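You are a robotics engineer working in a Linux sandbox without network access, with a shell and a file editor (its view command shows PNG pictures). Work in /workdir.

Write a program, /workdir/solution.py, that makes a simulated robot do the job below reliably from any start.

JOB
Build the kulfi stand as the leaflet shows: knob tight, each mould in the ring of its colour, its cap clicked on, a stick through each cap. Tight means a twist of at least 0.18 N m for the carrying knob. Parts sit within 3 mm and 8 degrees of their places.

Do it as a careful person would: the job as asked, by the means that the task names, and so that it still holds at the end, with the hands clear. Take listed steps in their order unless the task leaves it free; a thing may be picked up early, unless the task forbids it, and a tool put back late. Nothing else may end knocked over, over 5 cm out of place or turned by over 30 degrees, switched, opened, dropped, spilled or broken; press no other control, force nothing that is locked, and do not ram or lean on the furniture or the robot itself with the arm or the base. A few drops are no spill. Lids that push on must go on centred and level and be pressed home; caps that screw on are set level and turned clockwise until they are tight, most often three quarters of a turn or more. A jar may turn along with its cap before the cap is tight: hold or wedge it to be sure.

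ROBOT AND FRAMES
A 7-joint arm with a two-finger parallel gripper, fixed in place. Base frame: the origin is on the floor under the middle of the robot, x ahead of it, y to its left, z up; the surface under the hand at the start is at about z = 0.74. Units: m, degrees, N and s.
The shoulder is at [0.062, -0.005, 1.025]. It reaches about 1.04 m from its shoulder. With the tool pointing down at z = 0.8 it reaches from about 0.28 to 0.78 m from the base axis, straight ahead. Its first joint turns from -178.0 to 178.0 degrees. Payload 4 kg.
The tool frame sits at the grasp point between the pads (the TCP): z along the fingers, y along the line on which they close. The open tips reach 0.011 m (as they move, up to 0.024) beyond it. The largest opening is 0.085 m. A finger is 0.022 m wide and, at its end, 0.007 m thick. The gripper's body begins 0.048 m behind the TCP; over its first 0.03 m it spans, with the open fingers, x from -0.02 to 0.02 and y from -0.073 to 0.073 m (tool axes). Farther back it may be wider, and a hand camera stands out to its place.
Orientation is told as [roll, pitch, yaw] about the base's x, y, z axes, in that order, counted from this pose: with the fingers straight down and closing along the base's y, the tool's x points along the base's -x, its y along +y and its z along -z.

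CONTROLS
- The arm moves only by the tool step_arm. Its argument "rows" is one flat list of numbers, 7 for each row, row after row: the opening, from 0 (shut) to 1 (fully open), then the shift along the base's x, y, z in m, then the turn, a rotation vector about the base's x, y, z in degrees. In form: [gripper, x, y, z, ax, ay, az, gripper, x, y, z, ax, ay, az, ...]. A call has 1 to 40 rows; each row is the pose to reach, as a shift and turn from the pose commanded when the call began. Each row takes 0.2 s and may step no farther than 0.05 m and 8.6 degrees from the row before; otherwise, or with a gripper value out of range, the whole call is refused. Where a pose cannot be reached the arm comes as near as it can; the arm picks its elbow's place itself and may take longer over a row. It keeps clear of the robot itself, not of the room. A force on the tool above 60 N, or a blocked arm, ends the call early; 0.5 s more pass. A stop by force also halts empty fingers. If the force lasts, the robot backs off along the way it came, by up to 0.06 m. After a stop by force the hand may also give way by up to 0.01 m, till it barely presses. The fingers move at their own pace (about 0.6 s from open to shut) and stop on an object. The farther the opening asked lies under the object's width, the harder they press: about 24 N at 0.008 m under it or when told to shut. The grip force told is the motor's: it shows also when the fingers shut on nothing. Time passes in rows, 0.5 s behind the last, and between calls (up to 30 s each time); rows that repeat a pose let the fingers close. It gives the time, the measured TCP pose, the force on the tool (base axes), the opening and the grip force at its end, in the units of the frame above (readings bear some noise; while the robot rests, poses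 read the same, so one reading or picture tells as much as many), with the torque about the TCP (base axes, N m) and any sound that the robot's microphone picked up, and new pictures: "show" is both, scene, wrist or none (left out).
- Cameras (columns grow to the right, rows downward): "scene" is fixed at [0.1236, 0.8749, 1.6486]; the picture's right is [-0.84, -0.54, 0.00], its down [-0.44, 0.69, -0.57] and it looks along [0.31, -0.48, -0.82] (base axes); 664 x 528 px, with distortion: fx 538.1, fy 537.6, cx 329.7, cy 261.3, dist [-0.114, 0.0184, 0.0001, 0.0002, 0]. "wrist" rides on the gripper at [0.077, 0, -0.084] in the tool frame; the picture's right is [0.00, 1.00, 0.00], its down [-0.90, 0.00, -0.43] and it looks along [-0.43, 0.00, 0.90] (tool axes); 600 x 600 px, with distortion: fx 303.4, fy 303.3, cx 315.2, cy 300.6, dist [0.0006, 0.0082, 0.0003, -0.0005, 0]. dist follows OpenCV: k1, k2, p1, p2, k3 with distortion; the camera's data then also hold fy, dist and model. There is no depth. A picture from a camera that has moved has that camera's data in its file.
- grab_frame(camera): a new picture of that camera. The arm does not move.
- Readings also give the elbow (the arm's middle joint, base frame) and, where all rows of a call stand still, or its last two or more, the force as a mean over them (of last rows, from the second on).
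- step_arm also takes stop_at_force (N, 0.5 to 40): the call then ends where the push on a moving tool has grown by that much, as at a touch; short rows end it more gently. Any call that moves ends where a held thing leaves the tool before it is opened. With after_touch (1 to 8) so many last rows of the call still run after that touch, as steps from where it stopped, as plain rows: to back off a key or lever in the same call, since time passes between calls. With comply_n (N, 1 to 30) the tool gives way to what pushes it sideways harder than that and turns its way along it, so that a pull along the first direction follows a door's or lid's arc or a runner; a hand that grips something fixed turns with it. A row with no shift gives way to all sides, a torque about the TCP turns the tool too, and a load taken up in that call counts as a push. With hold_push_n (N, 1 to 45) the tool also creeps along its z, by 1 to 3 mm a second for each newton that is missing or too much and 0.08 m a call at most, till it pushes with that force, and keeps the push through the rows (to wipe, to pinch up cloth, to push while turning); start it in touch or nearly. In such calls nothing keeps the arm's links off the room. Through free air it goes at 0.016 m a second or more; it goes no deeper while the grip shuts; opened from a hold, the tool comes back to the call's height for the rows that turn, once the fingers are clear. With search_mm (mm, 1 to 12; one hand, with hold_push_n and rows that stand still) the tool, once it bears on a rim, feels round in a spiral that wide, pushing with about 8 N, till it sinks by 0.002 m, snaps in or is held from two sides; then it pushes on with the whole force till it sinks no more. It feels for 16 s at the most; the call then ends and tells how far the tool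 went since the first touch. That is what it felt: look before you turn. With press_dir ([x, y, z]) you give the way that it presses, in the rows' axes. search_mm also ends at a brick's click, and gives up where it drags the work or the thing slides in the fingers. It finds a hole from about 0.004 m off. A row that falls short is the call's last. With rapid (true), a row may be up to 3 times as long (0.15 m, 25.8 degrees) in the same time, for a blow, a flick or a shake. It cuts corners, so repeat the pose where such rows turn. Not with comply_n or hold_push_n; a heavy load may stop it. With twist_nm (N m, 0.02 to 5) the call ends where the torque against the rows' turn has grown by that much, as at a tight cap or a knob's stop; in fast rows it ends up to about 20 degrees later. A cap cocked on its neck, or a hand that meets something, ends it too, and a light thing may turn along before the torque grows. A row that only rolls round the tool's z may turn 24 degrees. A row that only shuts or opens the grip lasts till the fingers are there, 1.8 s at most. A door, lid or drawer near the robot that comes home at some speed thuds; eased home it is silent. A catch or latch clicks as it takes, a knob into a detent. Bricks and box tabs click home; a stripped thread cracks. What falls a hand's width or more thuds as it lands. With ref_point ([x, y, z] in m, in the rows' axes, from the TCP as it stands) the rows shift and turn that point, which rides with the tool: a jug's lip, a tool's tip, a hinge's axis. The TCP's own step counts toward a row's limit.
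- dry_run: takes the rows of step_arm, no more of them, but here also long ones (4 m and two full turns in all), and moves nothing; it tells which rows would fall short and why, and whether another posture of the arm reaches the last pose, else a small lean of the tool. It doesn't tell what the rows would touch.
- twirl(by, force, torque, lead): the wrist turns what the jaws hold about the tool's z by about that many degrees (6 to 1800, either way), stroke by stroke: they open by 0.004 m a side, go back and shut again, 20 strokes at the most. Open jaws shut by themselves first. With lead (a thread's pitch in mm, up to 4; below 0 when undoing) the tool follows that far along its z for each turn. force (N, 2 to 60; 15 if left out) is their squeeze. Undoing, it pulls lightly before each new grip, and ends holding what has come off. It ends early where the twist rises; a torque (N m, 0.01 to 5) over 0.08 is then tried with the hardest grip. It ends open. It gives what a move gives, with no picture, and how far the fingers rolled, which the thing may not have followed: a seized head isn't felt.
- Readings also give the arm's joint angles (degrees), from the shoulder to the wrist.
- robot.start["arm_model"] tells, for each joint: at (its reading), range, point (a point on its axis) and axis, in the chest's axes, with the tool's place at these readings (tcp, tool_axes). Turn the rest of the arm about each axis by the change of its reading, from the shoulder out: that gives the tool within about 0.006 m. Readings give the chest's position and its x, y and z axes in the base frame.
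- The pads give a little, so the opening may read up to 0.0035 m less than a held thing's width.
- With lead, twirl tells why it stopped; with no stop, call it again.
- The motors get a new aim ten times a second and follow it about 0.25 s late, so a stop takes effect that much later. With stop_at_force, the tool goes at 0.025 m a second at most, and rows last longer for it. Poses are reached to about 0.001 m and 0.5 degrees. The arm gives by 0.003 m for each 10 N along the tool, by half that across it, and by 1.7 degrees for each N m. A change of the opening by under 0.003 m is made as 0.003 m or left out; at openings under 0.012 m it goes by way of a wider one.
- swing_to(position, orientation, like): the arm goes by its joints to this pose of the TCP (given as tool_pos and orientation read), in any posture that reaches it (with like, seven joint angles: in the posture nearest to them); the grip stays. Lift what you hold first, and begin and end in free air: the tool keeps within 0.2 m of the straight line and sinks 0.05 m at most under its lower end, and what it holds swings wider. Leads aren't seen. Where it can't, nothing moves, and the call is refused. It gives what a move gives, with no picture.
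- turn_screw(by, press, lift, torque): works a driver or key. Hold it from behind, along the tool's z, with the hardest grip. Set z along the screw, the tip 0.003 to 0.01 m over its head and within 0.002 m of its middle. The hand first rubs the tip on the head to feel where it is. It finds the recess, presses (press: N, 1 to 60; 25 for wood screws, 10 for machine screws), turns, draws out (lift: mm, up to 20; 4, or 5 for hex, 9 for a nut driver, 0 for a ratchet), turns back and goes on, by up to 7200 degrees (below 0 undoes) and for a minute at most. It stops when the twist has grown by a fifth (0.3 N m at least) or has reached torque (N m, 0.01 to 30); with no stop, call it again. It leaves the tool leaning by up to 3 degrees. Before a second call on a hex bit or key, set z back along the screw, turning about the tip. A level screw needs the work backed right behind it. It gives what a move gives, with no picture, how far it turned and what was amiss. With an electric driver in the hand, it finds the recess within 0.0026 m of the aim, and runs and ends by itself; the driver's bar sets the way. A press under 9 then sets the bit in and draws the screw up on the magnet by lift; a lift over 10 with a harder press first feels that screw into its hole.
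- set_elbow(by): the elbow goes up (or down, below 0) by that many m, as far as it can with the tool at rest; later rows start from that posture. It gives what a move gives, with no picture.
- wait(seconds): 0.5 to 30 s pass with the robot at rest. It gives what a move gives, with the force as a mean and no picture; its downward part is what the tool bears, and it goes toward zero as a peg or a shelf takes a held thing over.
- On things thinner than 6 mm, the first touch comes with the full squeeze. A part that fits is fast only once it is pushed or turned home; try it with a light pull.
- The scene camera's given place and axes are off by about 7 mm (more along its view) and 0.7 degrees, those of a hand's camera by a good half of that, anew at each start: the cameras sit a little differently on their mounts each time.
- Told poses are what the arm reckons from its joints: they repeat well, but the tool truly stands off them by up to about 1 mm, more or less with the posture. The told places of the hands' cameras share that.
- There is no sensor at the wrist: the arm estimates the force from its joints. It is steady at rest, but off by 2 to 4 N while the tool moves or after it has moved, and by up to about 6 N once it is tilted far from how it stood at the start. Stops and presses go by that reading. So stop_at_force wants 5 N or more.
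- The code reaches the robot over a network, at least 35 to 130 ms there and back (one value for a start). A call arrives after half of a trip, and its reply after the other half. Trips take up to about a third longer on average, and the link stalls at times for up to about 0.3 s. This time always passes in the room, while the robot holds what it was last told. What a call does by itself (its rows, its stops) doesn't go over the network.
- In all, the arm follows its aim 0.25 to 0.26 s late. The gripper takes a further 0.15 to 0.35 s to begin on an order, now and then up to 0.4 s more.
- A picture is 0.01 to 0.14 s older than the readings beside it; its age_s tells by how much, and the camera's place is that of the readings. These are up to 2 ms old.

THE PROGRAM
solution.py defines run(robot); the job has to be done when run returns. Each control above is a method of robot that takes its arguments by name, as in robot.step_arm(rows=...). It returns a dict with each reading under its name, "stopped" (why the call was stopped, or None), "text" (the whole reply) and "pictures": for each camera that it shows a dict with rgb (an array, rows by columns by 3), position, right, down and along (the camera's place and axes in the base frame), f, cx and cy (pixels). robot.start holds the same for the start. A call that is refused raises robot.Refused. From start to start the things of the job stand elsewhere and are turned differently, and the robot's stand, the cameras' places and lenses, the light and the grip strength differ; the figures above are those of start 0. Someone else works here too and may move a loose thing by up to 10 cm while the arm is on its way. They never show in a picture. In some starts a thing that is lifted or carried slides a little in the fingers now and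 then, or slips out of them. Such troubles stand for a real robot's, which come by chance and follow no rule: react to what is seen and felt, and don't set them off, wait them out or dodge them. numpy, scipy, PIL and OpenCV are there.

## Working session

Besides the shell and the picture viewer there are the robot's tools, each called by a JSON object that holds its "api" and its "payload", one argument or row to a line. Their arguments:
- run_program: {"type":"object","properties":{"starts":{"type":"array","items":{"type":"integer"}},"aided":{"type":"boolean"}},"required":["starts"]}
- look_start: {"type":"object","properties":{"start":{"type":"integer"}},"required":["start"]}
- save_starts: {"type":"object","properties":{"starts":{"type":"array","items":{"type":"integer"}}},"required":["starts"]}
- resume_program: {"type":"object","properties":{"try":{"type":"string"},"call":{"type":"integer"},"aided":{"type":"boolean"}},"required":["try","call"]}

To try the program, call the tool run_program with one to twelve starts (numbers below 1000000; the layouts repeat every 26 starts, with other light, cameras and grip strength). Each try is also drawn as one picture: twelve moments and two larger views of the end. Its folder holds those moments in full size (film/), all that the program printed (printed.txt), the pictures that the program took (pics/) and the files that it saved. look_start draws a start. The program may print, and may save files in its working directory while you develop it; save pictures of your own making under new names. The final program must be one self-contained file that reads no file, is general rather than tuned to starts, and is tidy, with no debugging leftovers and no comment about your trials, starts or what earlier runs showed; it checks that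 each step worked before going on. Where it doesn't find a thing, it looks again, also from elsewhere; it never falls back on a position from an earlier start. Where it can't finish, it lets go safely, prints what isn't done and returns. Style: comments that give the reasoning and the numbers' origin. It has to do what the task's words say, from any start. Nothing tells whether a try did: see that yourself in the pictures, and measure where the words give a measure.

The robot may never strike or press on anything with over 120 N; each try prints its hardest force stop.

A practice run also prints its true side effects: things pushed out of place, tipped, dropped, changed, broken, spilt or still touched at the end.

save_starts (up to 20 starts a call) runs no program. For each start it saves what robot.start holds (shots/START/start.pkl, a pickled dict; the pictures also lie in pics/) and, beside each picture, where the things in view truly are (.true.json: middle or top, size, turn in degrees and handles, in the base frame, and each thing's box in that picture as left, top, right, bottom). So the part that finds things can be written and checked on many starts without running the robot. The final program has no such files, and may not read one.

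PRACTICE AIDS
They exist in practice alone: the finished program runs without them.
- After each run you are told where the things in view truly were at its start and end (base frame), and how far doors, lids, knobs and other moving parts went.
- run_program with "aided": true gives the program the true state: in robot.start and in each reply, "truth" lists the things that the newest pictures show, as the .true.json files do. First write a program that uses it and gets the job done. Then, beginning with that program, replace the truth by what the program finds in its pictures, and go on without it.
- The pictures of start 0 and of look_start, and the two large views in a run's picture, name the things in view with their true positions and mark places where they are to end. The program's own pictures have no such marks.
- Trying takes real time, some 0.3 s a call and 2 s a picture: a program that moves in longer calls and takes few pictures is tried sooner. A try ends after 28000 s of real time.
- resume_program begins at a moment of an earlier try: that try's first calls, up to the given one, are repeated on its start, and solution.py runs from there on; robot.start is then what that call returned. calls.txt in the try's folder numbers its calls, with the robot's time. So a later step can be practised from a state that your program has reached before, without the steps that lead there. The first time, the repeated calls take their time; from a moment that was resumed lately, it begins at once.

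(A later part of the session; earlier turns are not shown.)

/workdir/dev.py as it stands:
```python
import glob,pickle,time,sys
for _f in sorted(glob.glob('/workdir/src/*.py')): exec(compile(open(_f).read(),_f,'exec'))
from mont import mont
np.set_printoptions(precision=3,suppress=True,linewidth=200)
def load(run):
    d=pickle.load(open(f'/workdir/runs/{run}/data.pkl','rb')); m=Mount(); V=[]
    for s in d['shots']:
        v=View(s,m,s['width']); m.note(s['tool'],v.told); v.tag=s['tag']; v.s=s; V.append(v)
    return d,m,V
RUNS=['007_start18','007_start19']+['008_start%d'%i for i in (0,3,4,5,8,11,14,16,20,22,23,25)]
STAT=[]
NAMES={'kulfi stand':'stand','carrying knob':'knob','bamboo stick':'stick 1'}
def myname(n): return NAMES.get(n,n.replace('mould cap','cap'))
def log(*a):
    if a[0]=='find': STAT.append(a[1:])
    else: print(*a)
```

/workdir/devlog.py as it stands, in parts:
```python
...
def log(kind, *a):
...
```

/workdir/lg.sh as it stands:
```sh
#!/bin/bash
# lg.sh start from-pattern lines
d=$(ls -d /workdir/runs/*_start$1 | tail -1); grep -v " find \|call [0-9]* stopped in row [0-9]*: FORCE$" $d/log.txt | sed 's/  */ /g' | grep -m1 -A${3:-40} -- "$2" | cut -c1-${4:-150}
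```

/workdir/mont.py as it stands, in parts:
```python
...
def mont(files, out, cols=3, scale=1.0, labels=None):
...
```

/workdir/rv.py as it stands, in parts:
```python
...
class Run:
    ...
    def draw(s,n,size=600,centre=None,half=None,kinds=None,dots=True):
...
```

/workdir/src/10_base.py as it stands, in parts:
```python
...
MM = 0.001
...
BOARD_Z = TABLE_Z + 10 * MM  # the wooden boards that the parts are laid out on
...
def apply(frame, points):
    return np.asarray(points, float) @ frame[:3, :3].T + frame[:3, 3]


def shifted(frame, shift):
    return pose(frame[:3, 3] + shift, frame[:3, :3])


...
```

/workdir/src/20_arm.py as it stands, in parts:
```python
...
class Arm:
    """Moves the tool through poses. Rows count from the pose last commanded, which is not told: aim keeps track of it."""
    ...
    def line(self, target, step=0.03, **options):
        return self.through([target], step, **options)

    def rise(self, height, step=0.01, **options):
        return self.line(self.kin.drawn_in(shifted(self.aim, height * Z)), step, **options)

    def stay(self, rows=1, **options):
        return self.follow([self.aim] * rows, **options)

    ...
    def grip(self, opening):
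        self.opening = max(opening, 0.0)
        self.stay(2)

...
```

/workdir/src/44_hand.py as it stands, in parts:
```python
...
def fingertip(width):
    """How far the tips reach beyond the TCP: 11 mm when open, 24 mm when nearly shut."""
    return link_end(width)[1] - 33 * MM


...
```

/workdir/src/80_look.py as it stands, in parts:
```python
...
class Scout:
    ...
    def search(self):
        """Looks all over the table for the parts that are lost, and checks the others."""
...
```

View /workdir/v/a.png

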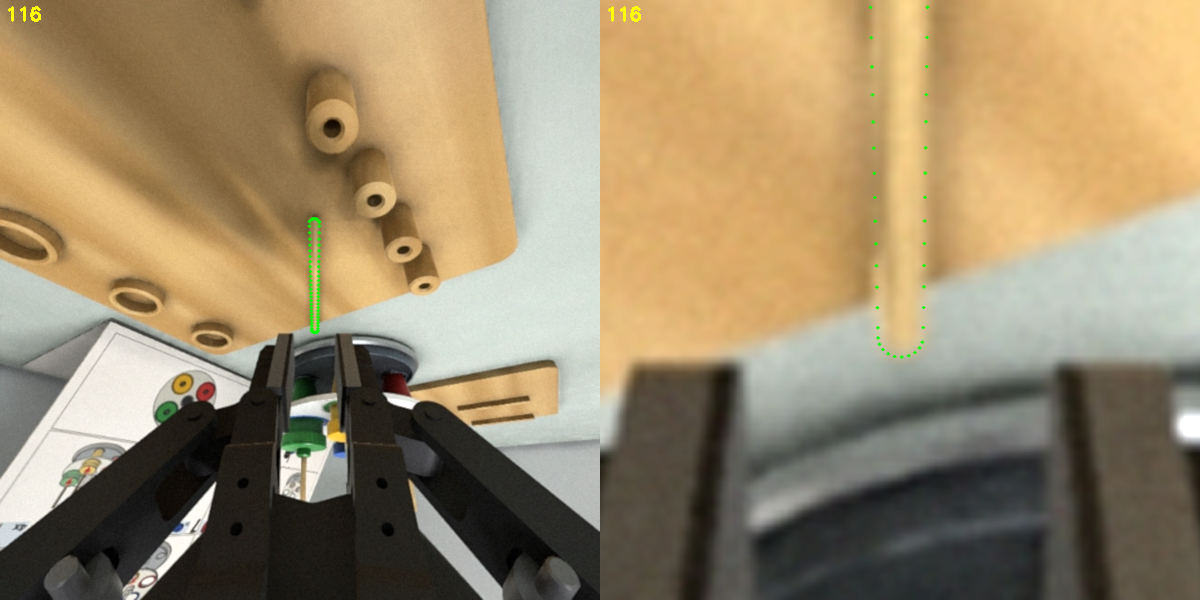

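```bash
cd /workdir && grep -h -A6 "== stick" runs/015_start*/log.txt | grep closed | awk '{printf "%s/%s ", $3, $4}'; echo; cat src/55_search.py | sed -n 1,237p
```

```text
5.4/21.6 5.4/21.4 5.4/21.6 5.4/22.1 5.4/37.6 5.4/37.9 5.4/36.8 5.4/37.2 5.4/37.9 5.6/28.3 5.6/28.0 5.6/28.8 5.6/28.5 5.6/30.5 5.6/30.0 5.6/30.6 5.6/30.4 5.6/23.3 5.6/23.0 5.6/23.5 5.6/23.1 5.4/29.7 5.4/29.8 5.4/30.2 5.4/29.1 
# ---------------------------------------------------------------- finding parts

PROBES = 48  # edge points in a template
SLANT_STEP = 4.0  # degrees between templates


@functools.cache
def templates(shape):
    """Edge points (from the middle) and tangents of the round pieces, for each angle between axis and sight.

    Also how much each template counts: one with more edges explains more of a picture.
    """
    rows, lengths = [], []
    for slant in np.radians(np.arange(SLANT_STEP / 2, 180, SLANT_STEP)):
        eye = shape.middle + 0.3 * np.array([np.sin(slant), 0, np.cos(slant)])
        points, across = shape.edges(eye, round_only=True)
        chosen = np.linspace(0, len(points) - 1, PROBES).astype(int)
        rows.append([points[chosen] - shape.middle, unit(np.cross(across, points - eye))[chosen]])
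        lengths.append(len(points))
    return np.array(rows, np.float32), np.array(lengths) / max(lengths)


def template_scores(part, views, middles, axes, slack):
    """For many guesses at once: how far the share of edges that are met within slack lies above chance."""
    table, worth = templates(part.shape)
    hits, counts = np.zeros(len(middles)), np.zeros(len(middles))
    for view, first in itertools.product(views, range(0, len(middles), 5000)):
        places = apply(inverse(view.camera), middles[first:first + 5000])
        shown = np.flatnonzero(pick(open_sight(view), view.pixels(places)) * (norm(places) < view.range))
        places, up = places[shown], axes[first + shown] @ view.camera[:3, :3]
        side = unit(np.cross(places, up))
        slants = (np.degrees(np.arccos(np.clip(-(unit(places) * up).sum(1), -0.9999, 1))) / SLANT_STEP).astype(int)
        frames = np.stack([np.cross(side, up), side, up], 1).astype(np.float32)
        points, tangents = (table[slants] @ frames[:, None]).swapaxes(0, 1)
        points += places[:, None].astype(np.float32)
        pixels = view.pixels(points)
        along = tangents[..., :2] * points[..., 2:] - points[..., :2] * tangents[..., 2:]
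        ways = np.round(np.arctan2(along[..., 0], -along[..., 1]) * (EDGE_WAYS / np.pi)).astype(int) % EDGE_WAYS
        cell = cells(view.rgb, pixels)
        allowed = 1.2 + slack * view.focal[0] / places[:, 2:]
        hit = np.maximum(1 - (edge_gaps(view)[(ways, *cell)] / (4 * allowed)) ** 2, 0)
        if part.plain:
            hit *= np.where(paint_gaps(view, part.paints[0])[cell] < allowed + 1, 1, 0.3)
        seen = open_sight(view)[cell]
        hits[first + shown] += ((hit - CHANCE) * seen).sum(1) * worth[slants]
        counts[first + shown] += seen.sum(1)
    return hits / np.maximum(counts + 0.3 * PROBES, 1.8 * PROBES)  # one view alone proves little


def resting_axes(shape):
    """Where a loose part's axis may point: it stands, is propped on an edge, is upside down or lies."""
    def cone(tilt, count):
        return [turn(towards(way), tilt) @ Z for way in np.arange(count) * 360 / count]
    if shape is STICK:
        return [Z] + cone(90, 90)[:45]
    if shape is SPACER:
        return [Z] + cone(90, 20)[:10]
    if shape.radius > 50 * MM:
        return [Z] + (cone(9, 6) + cone(20, 10) if shape is not STAND else [])
    return [Z, -Z] + (cone(22, 6) + cone(160, 6) + cone(90, 12) if shape is CAP else cone(85, 20))


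def likely_places(part, views, places):
    """Those of the places where most views that look there show the part's paints."""
    votes, counts = np.zeros(len(places)), np.zeros(len(places))
    for view in views:
        local = apply(inverse(view.camera), places).astype(np.float32)
        cell = cells(view.rgb, view.pixels(local))
        seen = open_sight(view)[cell] * (norm(local) < view.range)
        near = [paint_gaps(view, paint)[cell] * local[:, 2] / view.focal[0] < part.paint_gap for paint in part.paints]
        votes += seen * (np.mean(near, axis=0) > 0.7)
        counts += seen
    return places[(votes >= 2) & (votes > 0.6 * counts)]


def vacant(places, others):
    """Which places no known part takes up. A stick is so thin that guesses 1 cm off may still mean that stick."""
    free = np.ones(len(places), bool)
    for other in others:
        free &= other.shape.distance(apply(inverse(other.pose), places)) > (10 if other.shape is STICK else 2) * MM
    return free


def strongest(middles, scores, count, apart):
    """Indices of the best guesses that lie apart from each other."""
    left, chosen = np.argsort(-scores), []
    while len(left) and len(chosen) < count:
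        chosen.append(left[0])
        left = left[norm(middles[left] - middles[left[0]]) > apart]
    return chosen


def rough_poses(part, views, region, others, count, axes=None, highest=TABLE_Z + 20 * MM):
    """The best guesses at the part's pose, with its underside between the table and highest.

    Every place and way of resting is scored; the best are then jittered and scored ever more strictly.
    """
    shape, rng = part.shape, np.random.default_rng(0)
    step = 6 * MM if shape.radius > 50 * MM else 4 * MM if part.plain else 3 * MM
    axes = np.array(resting_axes(shape) if axes is None else axes)
    depths = -((shape.surface - shape.middle) @ np.c_[norm(axes[:, :2]), 0 * axes[:, 2], axes[:, 2]].T).min(0)
    levels = np.arange(TABLE_Z + depths.min(), highest + depths.max(), 5 * MM)
    resting = (levels[:, None] - depths > TABLE_Z - 3 * MM) & (levels[:, None] - depths < highest)
    middles, ups = [np.zeros((0, 3))], [np.zeros((0, 3))]
    for z, fitting in zip(levels[resting.any(1)], resting[resting.any(1)]):
        places = likely_places(part, views, region.grid(step, z).reshape(-1, 3))
        places = places[vacant(places, others)]
        middles.append(np.repeat(places, fitting.sum(), axis=0))
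        ups.append(np.tile(axes[fitting], (len(places), 1)))
    middles, ups = np.vstack(middles), np.vstack(ups)
    scores = template_scores(part, views, middles, ups, step)
    chosen = strongest(middles, scores, 8 * count + 8, 1.2 * step)
    middles, ups, scores = middles[chosen], ups[chosen], scores[chosen]
    for size in step * np.array([0.8, 0.6, 0.45, 0.3, 0.2]) if chosen else ():
        jitter = rng.normal(0, 0.7 * size, (2, len(middles), 60, 3)) * (np.arange(60) > 0)[:, None]
        middles, ups = middles[:, None] + jitter[0], unit(ups[:, None] + 1.5 * jitter[1] / shape.bound)
        scores = template_scores(part, views, middles.reshape(-1, 3), ups.reshape(-1, 3), size).reshape(-1, 60)
        best = np.arange(len(scores)), scores.argmax(1)
        middles, ups, scores = middles[best], ups[best], scores[best] * vacant(middles[best], others)
    return [(pose(middles[i] - shape.height / 2 * ups[i], shortest_turn(Z, ups[i])), scores[i])
            for i in strongest(middles, scores, count, 12 * MM)]


class Region:
    """A rectangle of the table: a level frame and the half sizes along its x and y."""

    def __init__(self, frame, half):
        self.frame, self.half = frame, np.array(half)

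    def grid(self, step, z):
        x, y = np.meshgrid(*[np.arange(-half, half + step / 2, step) for half in self.half], indexing="ij")
        return apply(self.frame, np.stack([x, y, np.full_like(x, z - self.frame[2, 3])], -1))

    def holds(self, point):
        return (np.abs(apply(inverse(self.frame), point)[:2]) < self.half).all()

    def grown(self, by):
        return Region(self.frame, self.half + by)


def best_spin(part, views, others):
    """The pose turned about its axis so that square sides, dimples and coloured rings lie where they show."""
    def score(frame):
        matches = [Match.of_part(part.at(frame), view, 2, others) for view in views]
        return sum((match.support(1.2) - CHANCE).sum() for match in matches)

    def turned(frame, angles):
        return [frame @ pose(axes=turn(Z, angle)) for angle in angles]

    best = max(turned(part.pose, range(0, 90, 4)), key=score)
    if part.shape is PLATE:
        best = max(turned(best, range(0, 360, 90)), key=lambda frame: paint_share(part.at(frame), views, others))
    return best


def paint_share(part, views, others=()):
    """How much of what should have the part's paint does."""
    if part.shape is PLATE:
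        patches = [(colour, loop(24.7 * MM, 5 * MM, False, np.array(at) * MM)[0])
                   for colour, at in zip(COLOURS, RING_PLACES)]
    elif part.shape is SPACER:  # its side mirrors what is around, but its ends are grey
        patches = [("grey", loop(7.2 * MM, SPACER.height * (part.pose[2, 2] > 0), False)[0])]
    elif part.shape is STAND:
        patches = [("grey", loop(50 * MM, 10 * MM, False)[0])]
    else:
        patches = [(part.paints[-1], part.shape.middle + 0.75 * (part.shape.surface[::5] - part.shape.middle))]
    found = [np.zeros(0)]
    for view, (paint, points) in itertools.product(views, patches):
        points = apply(part.pose, points)
        found.append(pick(paint_gaps(view, paint), view.project(points[in_sight(view, points, others)])) <= 1)
    return np.concatenate(found).sum() / (sum(map(len, found)) + 1)


def showing(part, views, count=6):
    """The nearest views that show some of the part."""
    points = apply(part.pose, part.shape.surface[::len(part.shape.surface) // 30])
    views = [view for view in views if norm(view.eye - part.middle) < view.range and in_sight(view, points).mean() > 0.3]
    return sorted(views, key=lambda view: norm(view.eye - part.middle))[:count]


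def settle(part, views, others):
    """The close fit of a loose part. What is nearly level is taken as level, unless a tilt fits clearly better."""
    spin = 4 * part.shape.keyed
    if stands_in_holder(part):
        part = part.at(pose([*part.middle[:2], BOARD_Z]))
        part = Fit(part, views, (4, 4, 0, 0, 0, 0), [*others, holder_of(part)], wide=True).part
        return Fit(part, views, (2, 2, 0.3, 1, 1, 0), [*others, holder_of(part)])
    free = Fit(part, views, (3, 3, 3, 4, 4, spin), others, axes=part.pose[:3, :3])
    if 12 < free.part.tilt < 168:
        return free
    level = turned_about(free.pose, free.part.middle, shortest_turn(free.pose[:3, 2], np.sign(free.pose[2, 2]) * Z))
    flat = Fit(part.at(level), views, (3, 3, 3, 0, 0, spin), others)
    return flat if flat.support > free.support - 0.04 else free


def hole_brightness(cap, views):
    """How bright the pictures are at the upper end of the cap's hole, which ought to be dark."""
    end = apply(cap.pose, CAP.height * Z * (cap.tilt < 90))
    return np.mean([sample(smooth(view), view.project(end)).max() for view in views])


def holds_up(fit, views, others):
    """Real parts have over half of their edges met, and most of their paint."""
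    return fit.support > 0.45 and fit.seen > 1.3 and paint_share(fit.part, views, others) > 0.55


def find(part, views, region, others, **search):
    """The pose of the best guess that holds up in a close fit, or None."""
    for frame, score in rough_poses(part, views, region, others, 4, **search):
        guess = part.at(frame)
        near = showing(guess, views)
        if score < 0.1 or len(near) < 2:
            continue
        guesses = [guess]
        if part.shape.keyed:
            guess = Fit(guess, near, (3, 3, 3, 3, 3, 0), others).part
            guesses = [guess.at(best_spin(guess, near[:4], others))]
        elif part.shape is CAP:  # its body, 11 mm high, looks much the same either way up
            guesses.append(guess.at(frame @ pose(11 * MM * Z, turn(X, 180))))
        fit = min((settle(guess, near, others) for guess in guesses), key=lambda fit: hole_brightness(fit.part, near))
        log('find', part.name, score, fit.support, paint_share(fit.part, near, others), fit.seen, fit.part)
        if holds_up(fit, near, others) and vacant([fit.part.middle], others)[0]:
            return fit.pose
    return None


def find_on_carrier(part, views, others):
    """The pose of a part that was let go over its seat, and has slid home or caught on a gate; or None."""
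    fits = []
    for height in (0, *part.gates):
        guess = part.at(shifted(seat_of(part), height * Z))
        near = showing(guess, views, 4)
        if len(near) > 1:
            guess = guess.at(best_spin(guess, near, others)) if part.shape.keyed else guess
            fit = track(guess, near, (1, 1, 1, 1, 1, 3 * part.shape.keyed), (1.5, 1.5, 3, 4, 4, 0), others)
            fits += [fit] * bool(holds_up(fit, near, others))
    return max(fits, key=lambda fit: fit.support).pose if fits else None
```

```bash
cd /workdir && cat src/10_base.py src/20_arm.py src/44_hand.py > solution.py && cat >> solution.py <<'E'

def run(robot):
    np.set_printoptions(precision=1,suppress=True)
    arm=Arm(robot); arm.opening=arm.width
    def say(tag):
        T=arm.tool; tip=fingertip(arm.width)
        z=apply(T,[[x,y,tip] for x in (-.011,.011) for y in (-arm.width/2,arm.width/2)])[:,2].min()
        print(tag,'w %.1f'%(arm.width/MM),'g',arm.reply['gripper_force'],'F',arm.force,'sharp corner %.1f'%((z-BOARD_Z)/MM),'aim-tool %.1f'%((arm.aim-T)[2,3]/MM),arm.reply['stopped'] and arm.reply['stopped'][:30])
    def stick():
        arm.stay(show='wrist')
        t=[t for t in arm.reply['truth'] if 'stick' in t['name'] and t['tilt']>20]; print('  ',[(x['centre'],x['tilt'],x['size']) for x in t]); return np.array(t[0]['centre'])
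    T0=arm.tool; say('start'); c0=stick()
    arm.grip(0); say('closed'); stick(); arm.rise(.02); say('lifted'); stick()
    arm.line(T0,.003,stop_at_force=7); arm.grip(.019); arm.rise(.01)
    for back in (0,0.5,1.0):
        c=stick(); T=shifted(T0,(c-c0)*[1,1,0])
        arm.line(shifted(T,.006*Z)); arm.line(shifted(T,-.008*Z),.001,stop_at_force=5); say('touch')
        arm.line(shifted(arm.tool,back*MM*Z),.001); say('eased'); T1=arm.aim
        arm.grip(0); say('closed'); arm.rise(.02); say('lifted'); stick()
        arm.line(T1,.003,stop_at_force=7); arm.grip(.019); arm.rise(.01)
E
```

```text
(no output)
```

{"api": "resume_program", "payload": {
  "try": "015_start4",
  "call": 573,
  "aided": true
}}

```text
start 4: the program ran to its end; ended at 1279 s after 38 calls; force stops 0; side effects: none; picture: runs/017_start4/film.png
truly, at the start (base frame, m): kulfi stand middle [0.66, 0.215, 0.806], turned -90.0 degrees; drip dish middle [0.705, 0.405, 0.759], turned -90.0 degrees; holder plate middle [0.511, 0.481, 0.767], turned 101.0 degrees; spacer tube middle [0.518, 0.093, 0.771], turned -109.0 degrees; red mould middle [0.715, -0.083, 0.786], turned -90.0 degrees; bamboo stick middle [0.53, 0.057, 0.812], turned -90.0 degrees; yellow mould middle [0.567, 0.064, 0.786], turned 93.0 degrees; bamboo stick middle [0.53, 0.022, 0.812], turned -90.0 degrees; green mould middle [0.791, -0.063, 0.776], turned -37.0 degrees; bamboo stick middle [0.53, -0.013, 0.812], turned -90.0 degrees; blue mould middle [0.512, -0.104, 0.786], turned -177.0 degrees; bamboo stick middle [0.53, -0.048, 0.812], turned -90.0 degrees; carrying knob middle [0.571, -0.175, 0.766], turned 105.0 degrees; red mould cap middle [0.636, 0.075, 0.76], turned 114.0 degrees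; yellow mould cap middle [0.654, -0.184, 0.76], turned 173.0 degrees; green mould cap middle [0.63, -0.013, 0.76], turned -90.0 degrees
truly, at the end (base frame, m): kulfi stand middle [0.661, 0.214, 0.806], turned -162.0 degrees; drip dish middle [0.661, 0.214, 0.759], turned -71.0 degrees; holder plate middle [0.661, 0.214, 0.807], turned -163.0 degrees; red mould middle [0.616, 0.237, 0.79], turned -93.0 degrees; bamboo stick middle [0.616, 0.237, 0.821], turned 157.0 degrees; yellow mould middle [0.637, 0.168, 0.79], turned 117.0 degrees; green mould middle [0.707, 0.19, 0.79], turned -58.0 degrees; bamboo stick middle [0.604, 0.046, 0.753], turned -34.0 degrees; red mould cap middle [0.616, 0.237, 0.827], turned 82.0 degrees; yellow mould cap middle [0.637, 0.168, 0.827], turned -152.0 degrees; mould board middle [0.615, -0.048, 0.759], turned -90.0 degrees; napkin middle [0.636, -0.338, 0.772], its own corners [[0.648, -0.265, 0.74], [0.699, -0.342, 0.744], [0.627, -0.418, 0.741], [0.593, -0.345, 0.775]], 19% lying open; kulfi leaflet middle [0.881, 0.21, 0.873], turned -90.0 degrees; plate board middle [0.62, 0.44, 0.749], turned -90.0 degrees
start w 18.8 g 0.0 F [ 1.4 -0.8  2.9] sharp corner 1.3 aim-tool 0.0 None
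   [([0.601, 0.049, 0.753], 90, [0.006, 0.006, 0.125])]
closed w 0.0 g 20.4 F [ 0.6 -0.7  5.8] sharp corner 3.9 aim-tool -2.3 None
   [([0.602, 0.048, 0.753], 90, [0.006, 0.006, 0.125])]
lifted w 0.0 g 21.3 F [0.5 0.4 1.6] sharp corner 21.5 aim-tool 0.1 None
   [([0.602, 0.049, 0.753], 90, [0.006, 0.006, 0.125])]
   [([0.605, 0.047, 0.753], 90, [0.006, 0.006, 0.125])]
touch w 18.8 g 0.0 F [-0.8 -1.6  2.5] sharp corner -0.9 aim-tool 0.0 stopped in row 12: the force o
eased w 18.8 g 0.2 F [-0.8 -1.7  2.2] sharp corner -0.9 aim-tool 0.0 None
closed w 5.2 g 23.9 F [-1.5 -0.8  1.8] sharp corner -0.8 aim-tool 0.0 None
lifted w 5.2 g 24.7 F [-0.5 -0.1  0.8] sharp corner 19.3 aim-tool -0.1 None
   [([0.604, 0.047, 0.772], 90, [0.006, 0.006, 0.125])]
   [([0.605, 0.046, 0.753], 90, [0.006, 0.006, 0.125])]
touch w 18.8 g 0.6 F [ 0.2 -3.   5.1] sharp corner -0.9 aim-tool 0.0 stopped in row 11: the force o
eased w 18.8 g 0.0 F [ 1.1 -2.   2. ] sharp corner -0.9 aim-tool 0.5 None
closed w 5.6 g 23.8 F [ 1.2 -2.4  2.5] sharp corner -0.9 aim-tool 0.5 None
lifted w 5.6 g 23.8 F [-0.6 -0.2  1.9] sharp corner 20.2 aim-tool -0.6 None
   [([0.604, 0.046, 0.773], 90, [0.006, 0.006, 0.125])]
   [([0.604, 0.046, 0.753], 90, [0.006, 0.006, 0.125])]
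touch w 18.8 g 0.0 F [1.  0.2 2.1] sharp corner -0.9 aim-tool 0.0 stopped in row 12: the force o
eased w 18.8 g 0.1 F [ 1.6 -0.6  1.8] sharp corner 0.2 aim-tool -0.1 None
closed w 5.2 g 24.0 F [ 1.6 -0.7  1.7] sharp corner 0.4 aim-tool -0.2 None
lifted w 5.2 g 24.0 F [ 0.4 -1.4  1.7] sharp corner 19.9 aim-tool 0.3 None
   [([0.604, 0.046, 0.773], 90, [0.006, 0.006, 0.125])]
```

```bash
cd /workdir && grep -h "pressed" runs/015_start*/log.txt | sed 's/  */ /g' | awk '{print}' | sed -E 's/.*z ([0-9.]+) F \[ ?([^]]*)\].*pressed (.*)/z \1 F \2 \3/' | paste - - | cut -c1-150; ./lg.sh 16 "== yellow cap" 26 150 | tail -14
```

```text
z 115.5 F -2.6 -0.3 16.6 [ 1.1 0.4 13.2]	z 114.5 F -2.7 0.5 20.8 [ 1.8 1. 16.7]
z 113.9 F -0.9 2.5 17.3 [ 2. 0.3 11.5]	z 114.3 F -2.9 2.2 17.3 [ 1.3 0.5 13. ]
z 115.5 F -5.8 -1.6 19.2 [ 1. 0.7 13.5]	z 114.3 F -6. -1.7 20.9 [ 0. 0.7 13.2]
z 115.0 F -3.7 -1.5 13.4 [ 0.8 -0.2 7.6]	z 114.8 F -4.1 -2.7 19.3 [ 1.1 -0.2 10.9]
z 114.1 F -1.5 -1.1 12.  [1.24 0.75 9.74]	z 114.7 F -2. -3.1 16.  [ 0.4 -0.3 10.6]
z 113.3 F -4.6 -2.4 27.1 [ 0.4 0.9 18.7]	z 115.4 F -5.4 -7.4 27.4 [ 1.9 -0.1 18.9]
z 113.1 F -4.1 -2.3 33.2 [ 1.67 2.69 22.41]	z 113.2 F -6.1 -3.9 32.5 [ 1.62 2.24 21.99]
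z 113.1 F -5.8 -2.5 33.2 [ 1.78 2.68 22.13]	z 113.1 F -5.7 -3.3 32.2 [ 1.43 2.38 21.75]
z 113.4 F -5.2 -3.4 32.6 [ 2.02 2.09 21.77]	z 113.4 F -5.6 8. 29.5 [-0.1 -0.7 21.7]
z 115.4 F -2.6 1.5 19.1 [ 0.1 -0.8 13.2]	z 113.6 F -4.1 4.1 24.3 [ 0.1 -0.7 17.5]
z 113.5 F -4.2 6.2 28.4 [-0.2 -1. 17. ]	z 112.5 F -5.1 -5.3 28.4 [ 1.68 0.03 21.41]
z 112.5 F -2.2 -2.4 22.6 [ 1.1 0.3 18.4]	z 113.4 F -2. -1.9 14.  [0.5 0. 7.5]
z 112.7 F -4.7 -3. 21.6 [ 0.3 -0.4 14.2]	z 114.7 F -4.6 4. 20.3 [ 1. -1.5 16.2]
z 114.5 F -3.3 6.1 24.6 [ 2.17 -1.49 20.1 ]	z 113.8 F -3.5 5.8 26.  [ 1.1 -0.5 18.5]
z 112.9 F -4. -3. 25.5 [ 1.2 0.7 19.1]	z 113.1 F -6.8 -1.4 25.7 [ 0.9 0.1 17.5]
z 114.6 F -2.4 -1.1 13.3 [0.5 0.1 9.2]	z 114.3 F -2.5 -2.1 24.2 [ 2.3 0.6 15.7]
 907.0 z 115.4 F [-5.4 -7.4 27.4] T [-0.03 0.18 0.13] w 14.0 pressed [ 1.9 -0.1 18.9]
 912.1 stand pic 79 [ 0. -0.1 -0.7 0. 0. 0.1] sup 0.60/0.59 seen 4.8 err [-0.4 -0.7 -0.7] tilt 0.0/0
 912.1 placed pic 79 [ 0.2 -4.6 -1. 1. -0.2 0. ] sup 0.75/0.32 seen 0.7 err [ 0.1 0.5 -0.3] tilt 1.0/0 4.8
 912.1 == yellow cap final cost 4.0 slant -4 w 15/29 tcp [-0. 0. 38.] call 391
 922.3 close pic 80 [ 0.1 -0.5 0.1 -0.8 0.2 0. ] sup 0.70/0.70 seen 0.8 err [ 0.2 -0. -0.2] tilt 0.2/0 0.98
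 924.4 close pic 81 [-0.1 -0.2 -0.6 -0.5 0.1 0. ] sup 0.70/0.70 seen 1.4 err [ 0. -0.3 -0.8] tilt 0.3/0 0.93
 926.3 at grasp [-0.53 0.39 -0.69] F [0.6 0.2 1. ]
 927.9 closed 14.0 27.6 F [0.5 0.2 1.4]
 943.8 z 113.1 F [-4.1 -2.3 33.2] T [ 0.12 0.22 -0.02] w 14.0 pressed [ 1.67 2.69 22.41]
 948.8 stand pic 82 [-0. -0.3 -0.4 0. 0. 0.3] sup 0.59/0.59 seen 4.9 err [-0.4 -1. -0.4] tilt 0.0/0
 948.8 placed pic 82 [ 0.4 -3.8 -1. -0. -0.3 0. ] sup 0.67/0.31 seen 0.7 err [ 0.3 -0.2 -0.2] tilt 0.3/0 4.0
 948.8 == yellow cap final cost 3.9 slant -4 w 15/29 tcp [-0. 0. 38.] call 418
 957.9 close pic 83 [-0. 0. -0.1 0.4 0. 0. ] sup 0.70/0.70 seen 0.8 err [ 0.3 -0.1 -0.3] tilt 0.5/0 0.98
 960.1 close pic 84 [ 0.1 -0.1 0. -0.1 0.7 0. ] sup 0.65/0.66 seen 1.5 err [ 0.4 -0.3 -0.3] tilt 0.5/0 0.9
```

```bash
cd /workdir && ./lg.sh 3 "== stick for the blue" 9 150; ./lg.sh 3 "== stick for the green" 9 150; grep -h -A2 "== stick" runs/015_start*/log.txt | grep close | sed -E 's/.*sup ([0-9.]+).* ([0-9.]+)$/\1|\2/' | tr '\n' ' '; export OMP_NUM_THREADS=1; python - <<'E'
from rv import *
R=Run('015_start3')
ns=[int(re.search(r'pic (\d+)',l)[1]) for l in open(R.dir+'/log.txt') if 'close' in l and 890<float(l.split()[0])<965]
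print(ns)
mont([R.draw(n,400,centre=(0,0,75),half=45,dots=d) for d in (1,0) for n in ns[:2]+ns[-1:]],'v/a.png',3)
E
```

```text
 890.2 == stick for the blue cap final cost 0.7 slant 4 w 5/19 tcp [ -1. 0. 121.] call 407
 898.3 close pic 81 [ 0.5 -0.3 -0. -0.1 0.1 0. ] sup 0.41/0.31 seen 0.8 err [-0.2 -0.2 0.5] tilt 0.1/0 0.98
 898.3 SETBACK something has been moved F [-1.1 -1.3 0.9]
 898.3 around stick for the blue cap F [-1.1 -1.3 0.9]
 912.4 == stick for the blue cap final cost 0.7 slant 4 w 5/19 tcp [ -1. 0. 121.] call 419
 923.5 close pic 86 [-0.6 -0.1 0. -0.2 0.2 0. ] sup 0.56/0.60 seen 0.7 err [-0.9 0.1 0.1] tilt 0.3/0 0.98
 925.6 close pic 87 [ 0.1 -0.1 -0.1 0.2 0.4 0. ] sup 0.55/0.57 seen 1.5 err [-0.7 0.1 0. ] tilt 0.2/0 0.99
 928.5 at grasp [ 0.25 -0.36 -0.37] F [-0.7 0.5 2.1]
 929.9 closed 5.6 30.5 F [-0.8 0.2 2.2]
 938.4 held pic 88 [ 0. 0.1 0. -0.1 0. 0. ] sup 0.76/0.76 seen 0.6 err [-1.5 -0.3 -0.6] tilt 0.5/1
 953.3 == stick for the green cap final cost 0.6 slant 0 w 5/19 tcp [ 0. 0. 120.] call 436
 960.6 close pic 91 [ 0.2 0.1 0. 0.3 -0.1 0. ] sup 0.34/0.40 seen 0.7 err [-0.4 0.2 0.6] tilt 0.3/0 0.98
 960.6 SETBACK something has been moved F [-0.2 -1.5 1. ]
 960.6 around stick for the green cap F [-0.2 -1.5 1. ]
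 974.9 == stick for the green cap final cost 0.6 slant 0 w 5/19 tcp [ 0. 0. 120.] call 448
 985.8 close pic 96 [ 0.8 -0.4 -0.1 -0.1 0.2 0. ] sup 0.55/0.51 seen 0.8 err [ 0.4 -0.3 0.3] tilt 0.4/0 0.98
 987.9 close pic 97 [-0.1 -0.3 0. -0.3 -0.3 0. ] sup 0.61/0.61 seen 1.5 err [ 0.3 -0.5 0.3] tilt 0.8/0 0.99
 990.9 at grasp [-0.17 -0.8 -0.1 ] F [-1.6 -0.5 2.7]
 992.4 closed 5.6 30.0 F [-1.5 0.1 2.3]
1003.5 held pic 98 [ 0. 0.3 0. -0.2 0. 0. ] sup 0.68/0.68 seen 0.6 err [-0.8 -0.7 -0.1] tilt 1.3/1
0.66|0.98 0.68|0.99 0.47|0.98 0.52|0.99 0.57|0.98 0.60|0.99 0.87|0.98 0.88|0.99 0.61|0.98 0.69|0.99 0.67|0.98 0.76|0.99 0.65|0.98 0.66|0.99 0.85|0.98 0.88|0.99 0.12|0.3 0.80|0.93 0.84|0.99 0.54|0.98 0.63|0.99 0.70|0.98 0.64|0.99 0.82|0.98 0.82|0.99 0.85|0.98 0.87|0.99 0.41|0.98 0.56|0.98 0.55|0.99 0.34|0.98 0.55|0.98 0.61|0.99 0.60|0.98 0.62|0.99 0.82|0.98 0.83|0.99 0.57|0.98 0.62|0.99 0.68|0.98 0.69|0.99 0.62|0.98 0.67|0.99 0.87|0.98 0.86|0.99 0.70|0.98 0.76|0.99 0.82|0.98 0.84|0.99 0.85|0.98 0.85|0.99 0.84|0.98 0.83|0.99 0.83|0.98 0.79|0.99 0.83|0.98 0.83|0.99 0.46|0.98 0.53|0.99 0.52|0.98 0.63|0.99 0.66|0.98 0.66|0.99 0.84|0.98 0.85|0.99 Traceback (most recent call last):
  File "<stdin>", line 3, in <module>
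TypeError: 'NoneType' object is not subscriptable
```

View /workdir/v/a.png

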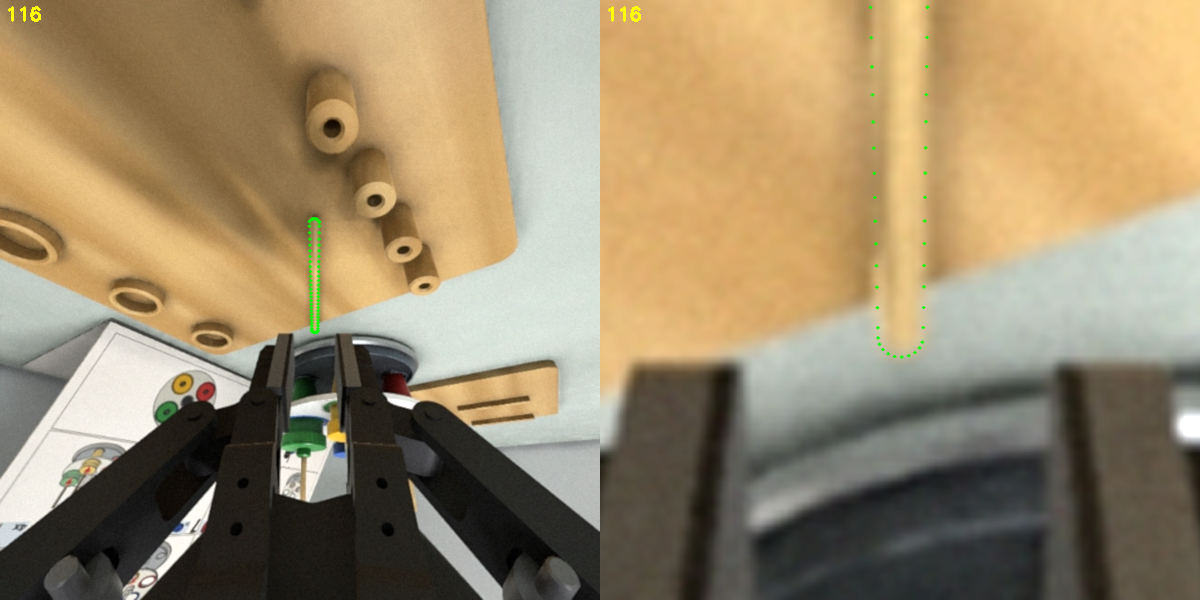

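```bash
cd /workdir && cut -c1-170 runs/016_start12/printed.txt | head -40
```

```text
push 0.0 dT -0.02 Fz -0.3 dyaw 0.5 cam 0.506 j7 0.5 [87.0, -27.0]
push 2.4 dT 0.04 Fz 5.2 dyaw 0.2 cam 0.182 j7 0.2 [87.0, -35.0]
push 0.0 dT 0.01 Fz 0.1 dyaw 0.0 cam 0.000 j7 0.0 [87.0, -43.0]
push 2.4 dT 0.04 Fz 5.0 dyaw 0.1 cam 0.026 j7 0.0 [87.0, -51.0]
push 0.0 dT 0.10 Fz 0.3 dyaw 0.1 cam 0.056 j7 0.0 [87.0, -59.0]
push 2.4 dT 0.31 Fz 4.6 dyaw 0.0 cam 0.065 j7 0.0 [87.0, -66.0]
push 0.0 dT 0.22 Fz 3.6 dyaw 0.6 cam 0.578 j7 0.5 [87.0, -74.0]
push 2.4 dT 0.40 Fz 5.5 dyaw 0.0 cam 0.034 j7 0.1 [87.0, -80.0]
push 0.0 dT 0.19 Fz 0.6 dyaw 0.7 cam 0.743 j7 0.6 [85.0, -86.0]
push 2.4 dT 0.23 Fz 2.9 dyaw 1.1 cam 1.093 j7 0.8 [85.0, -89.0]
push 0.0 dT 0.27 Fz 1.8 dyaw 0.2 cam 0.213 j7 0.2 [84.0, -90.0]
push 2.4 dT 0.48 Fz 2.8 dyaw 1.2 cam 1.190 j7 0.9 [83.0, -92.0]
push 0.0 dT 0.25 Fz 0.5 dyaw 0.6 cam 0.569 j7 0.6 [78.0, -97.0]
push 2.4 dT 0.37 Fz 3.6 dyaw 0.0 cam 0.032 j7 0.0 [78.0, -97.0]
push 0.0 dT 0.49 Fz 0.1 dyaw 0.7 cam 0.758 j7 0.5 [76.0, -100.0]
push 2.4 dT 0.48 Fz 4.0 dyaw 0.1 cam 0.064 j7 0.0 [76.0, -100.0]
```

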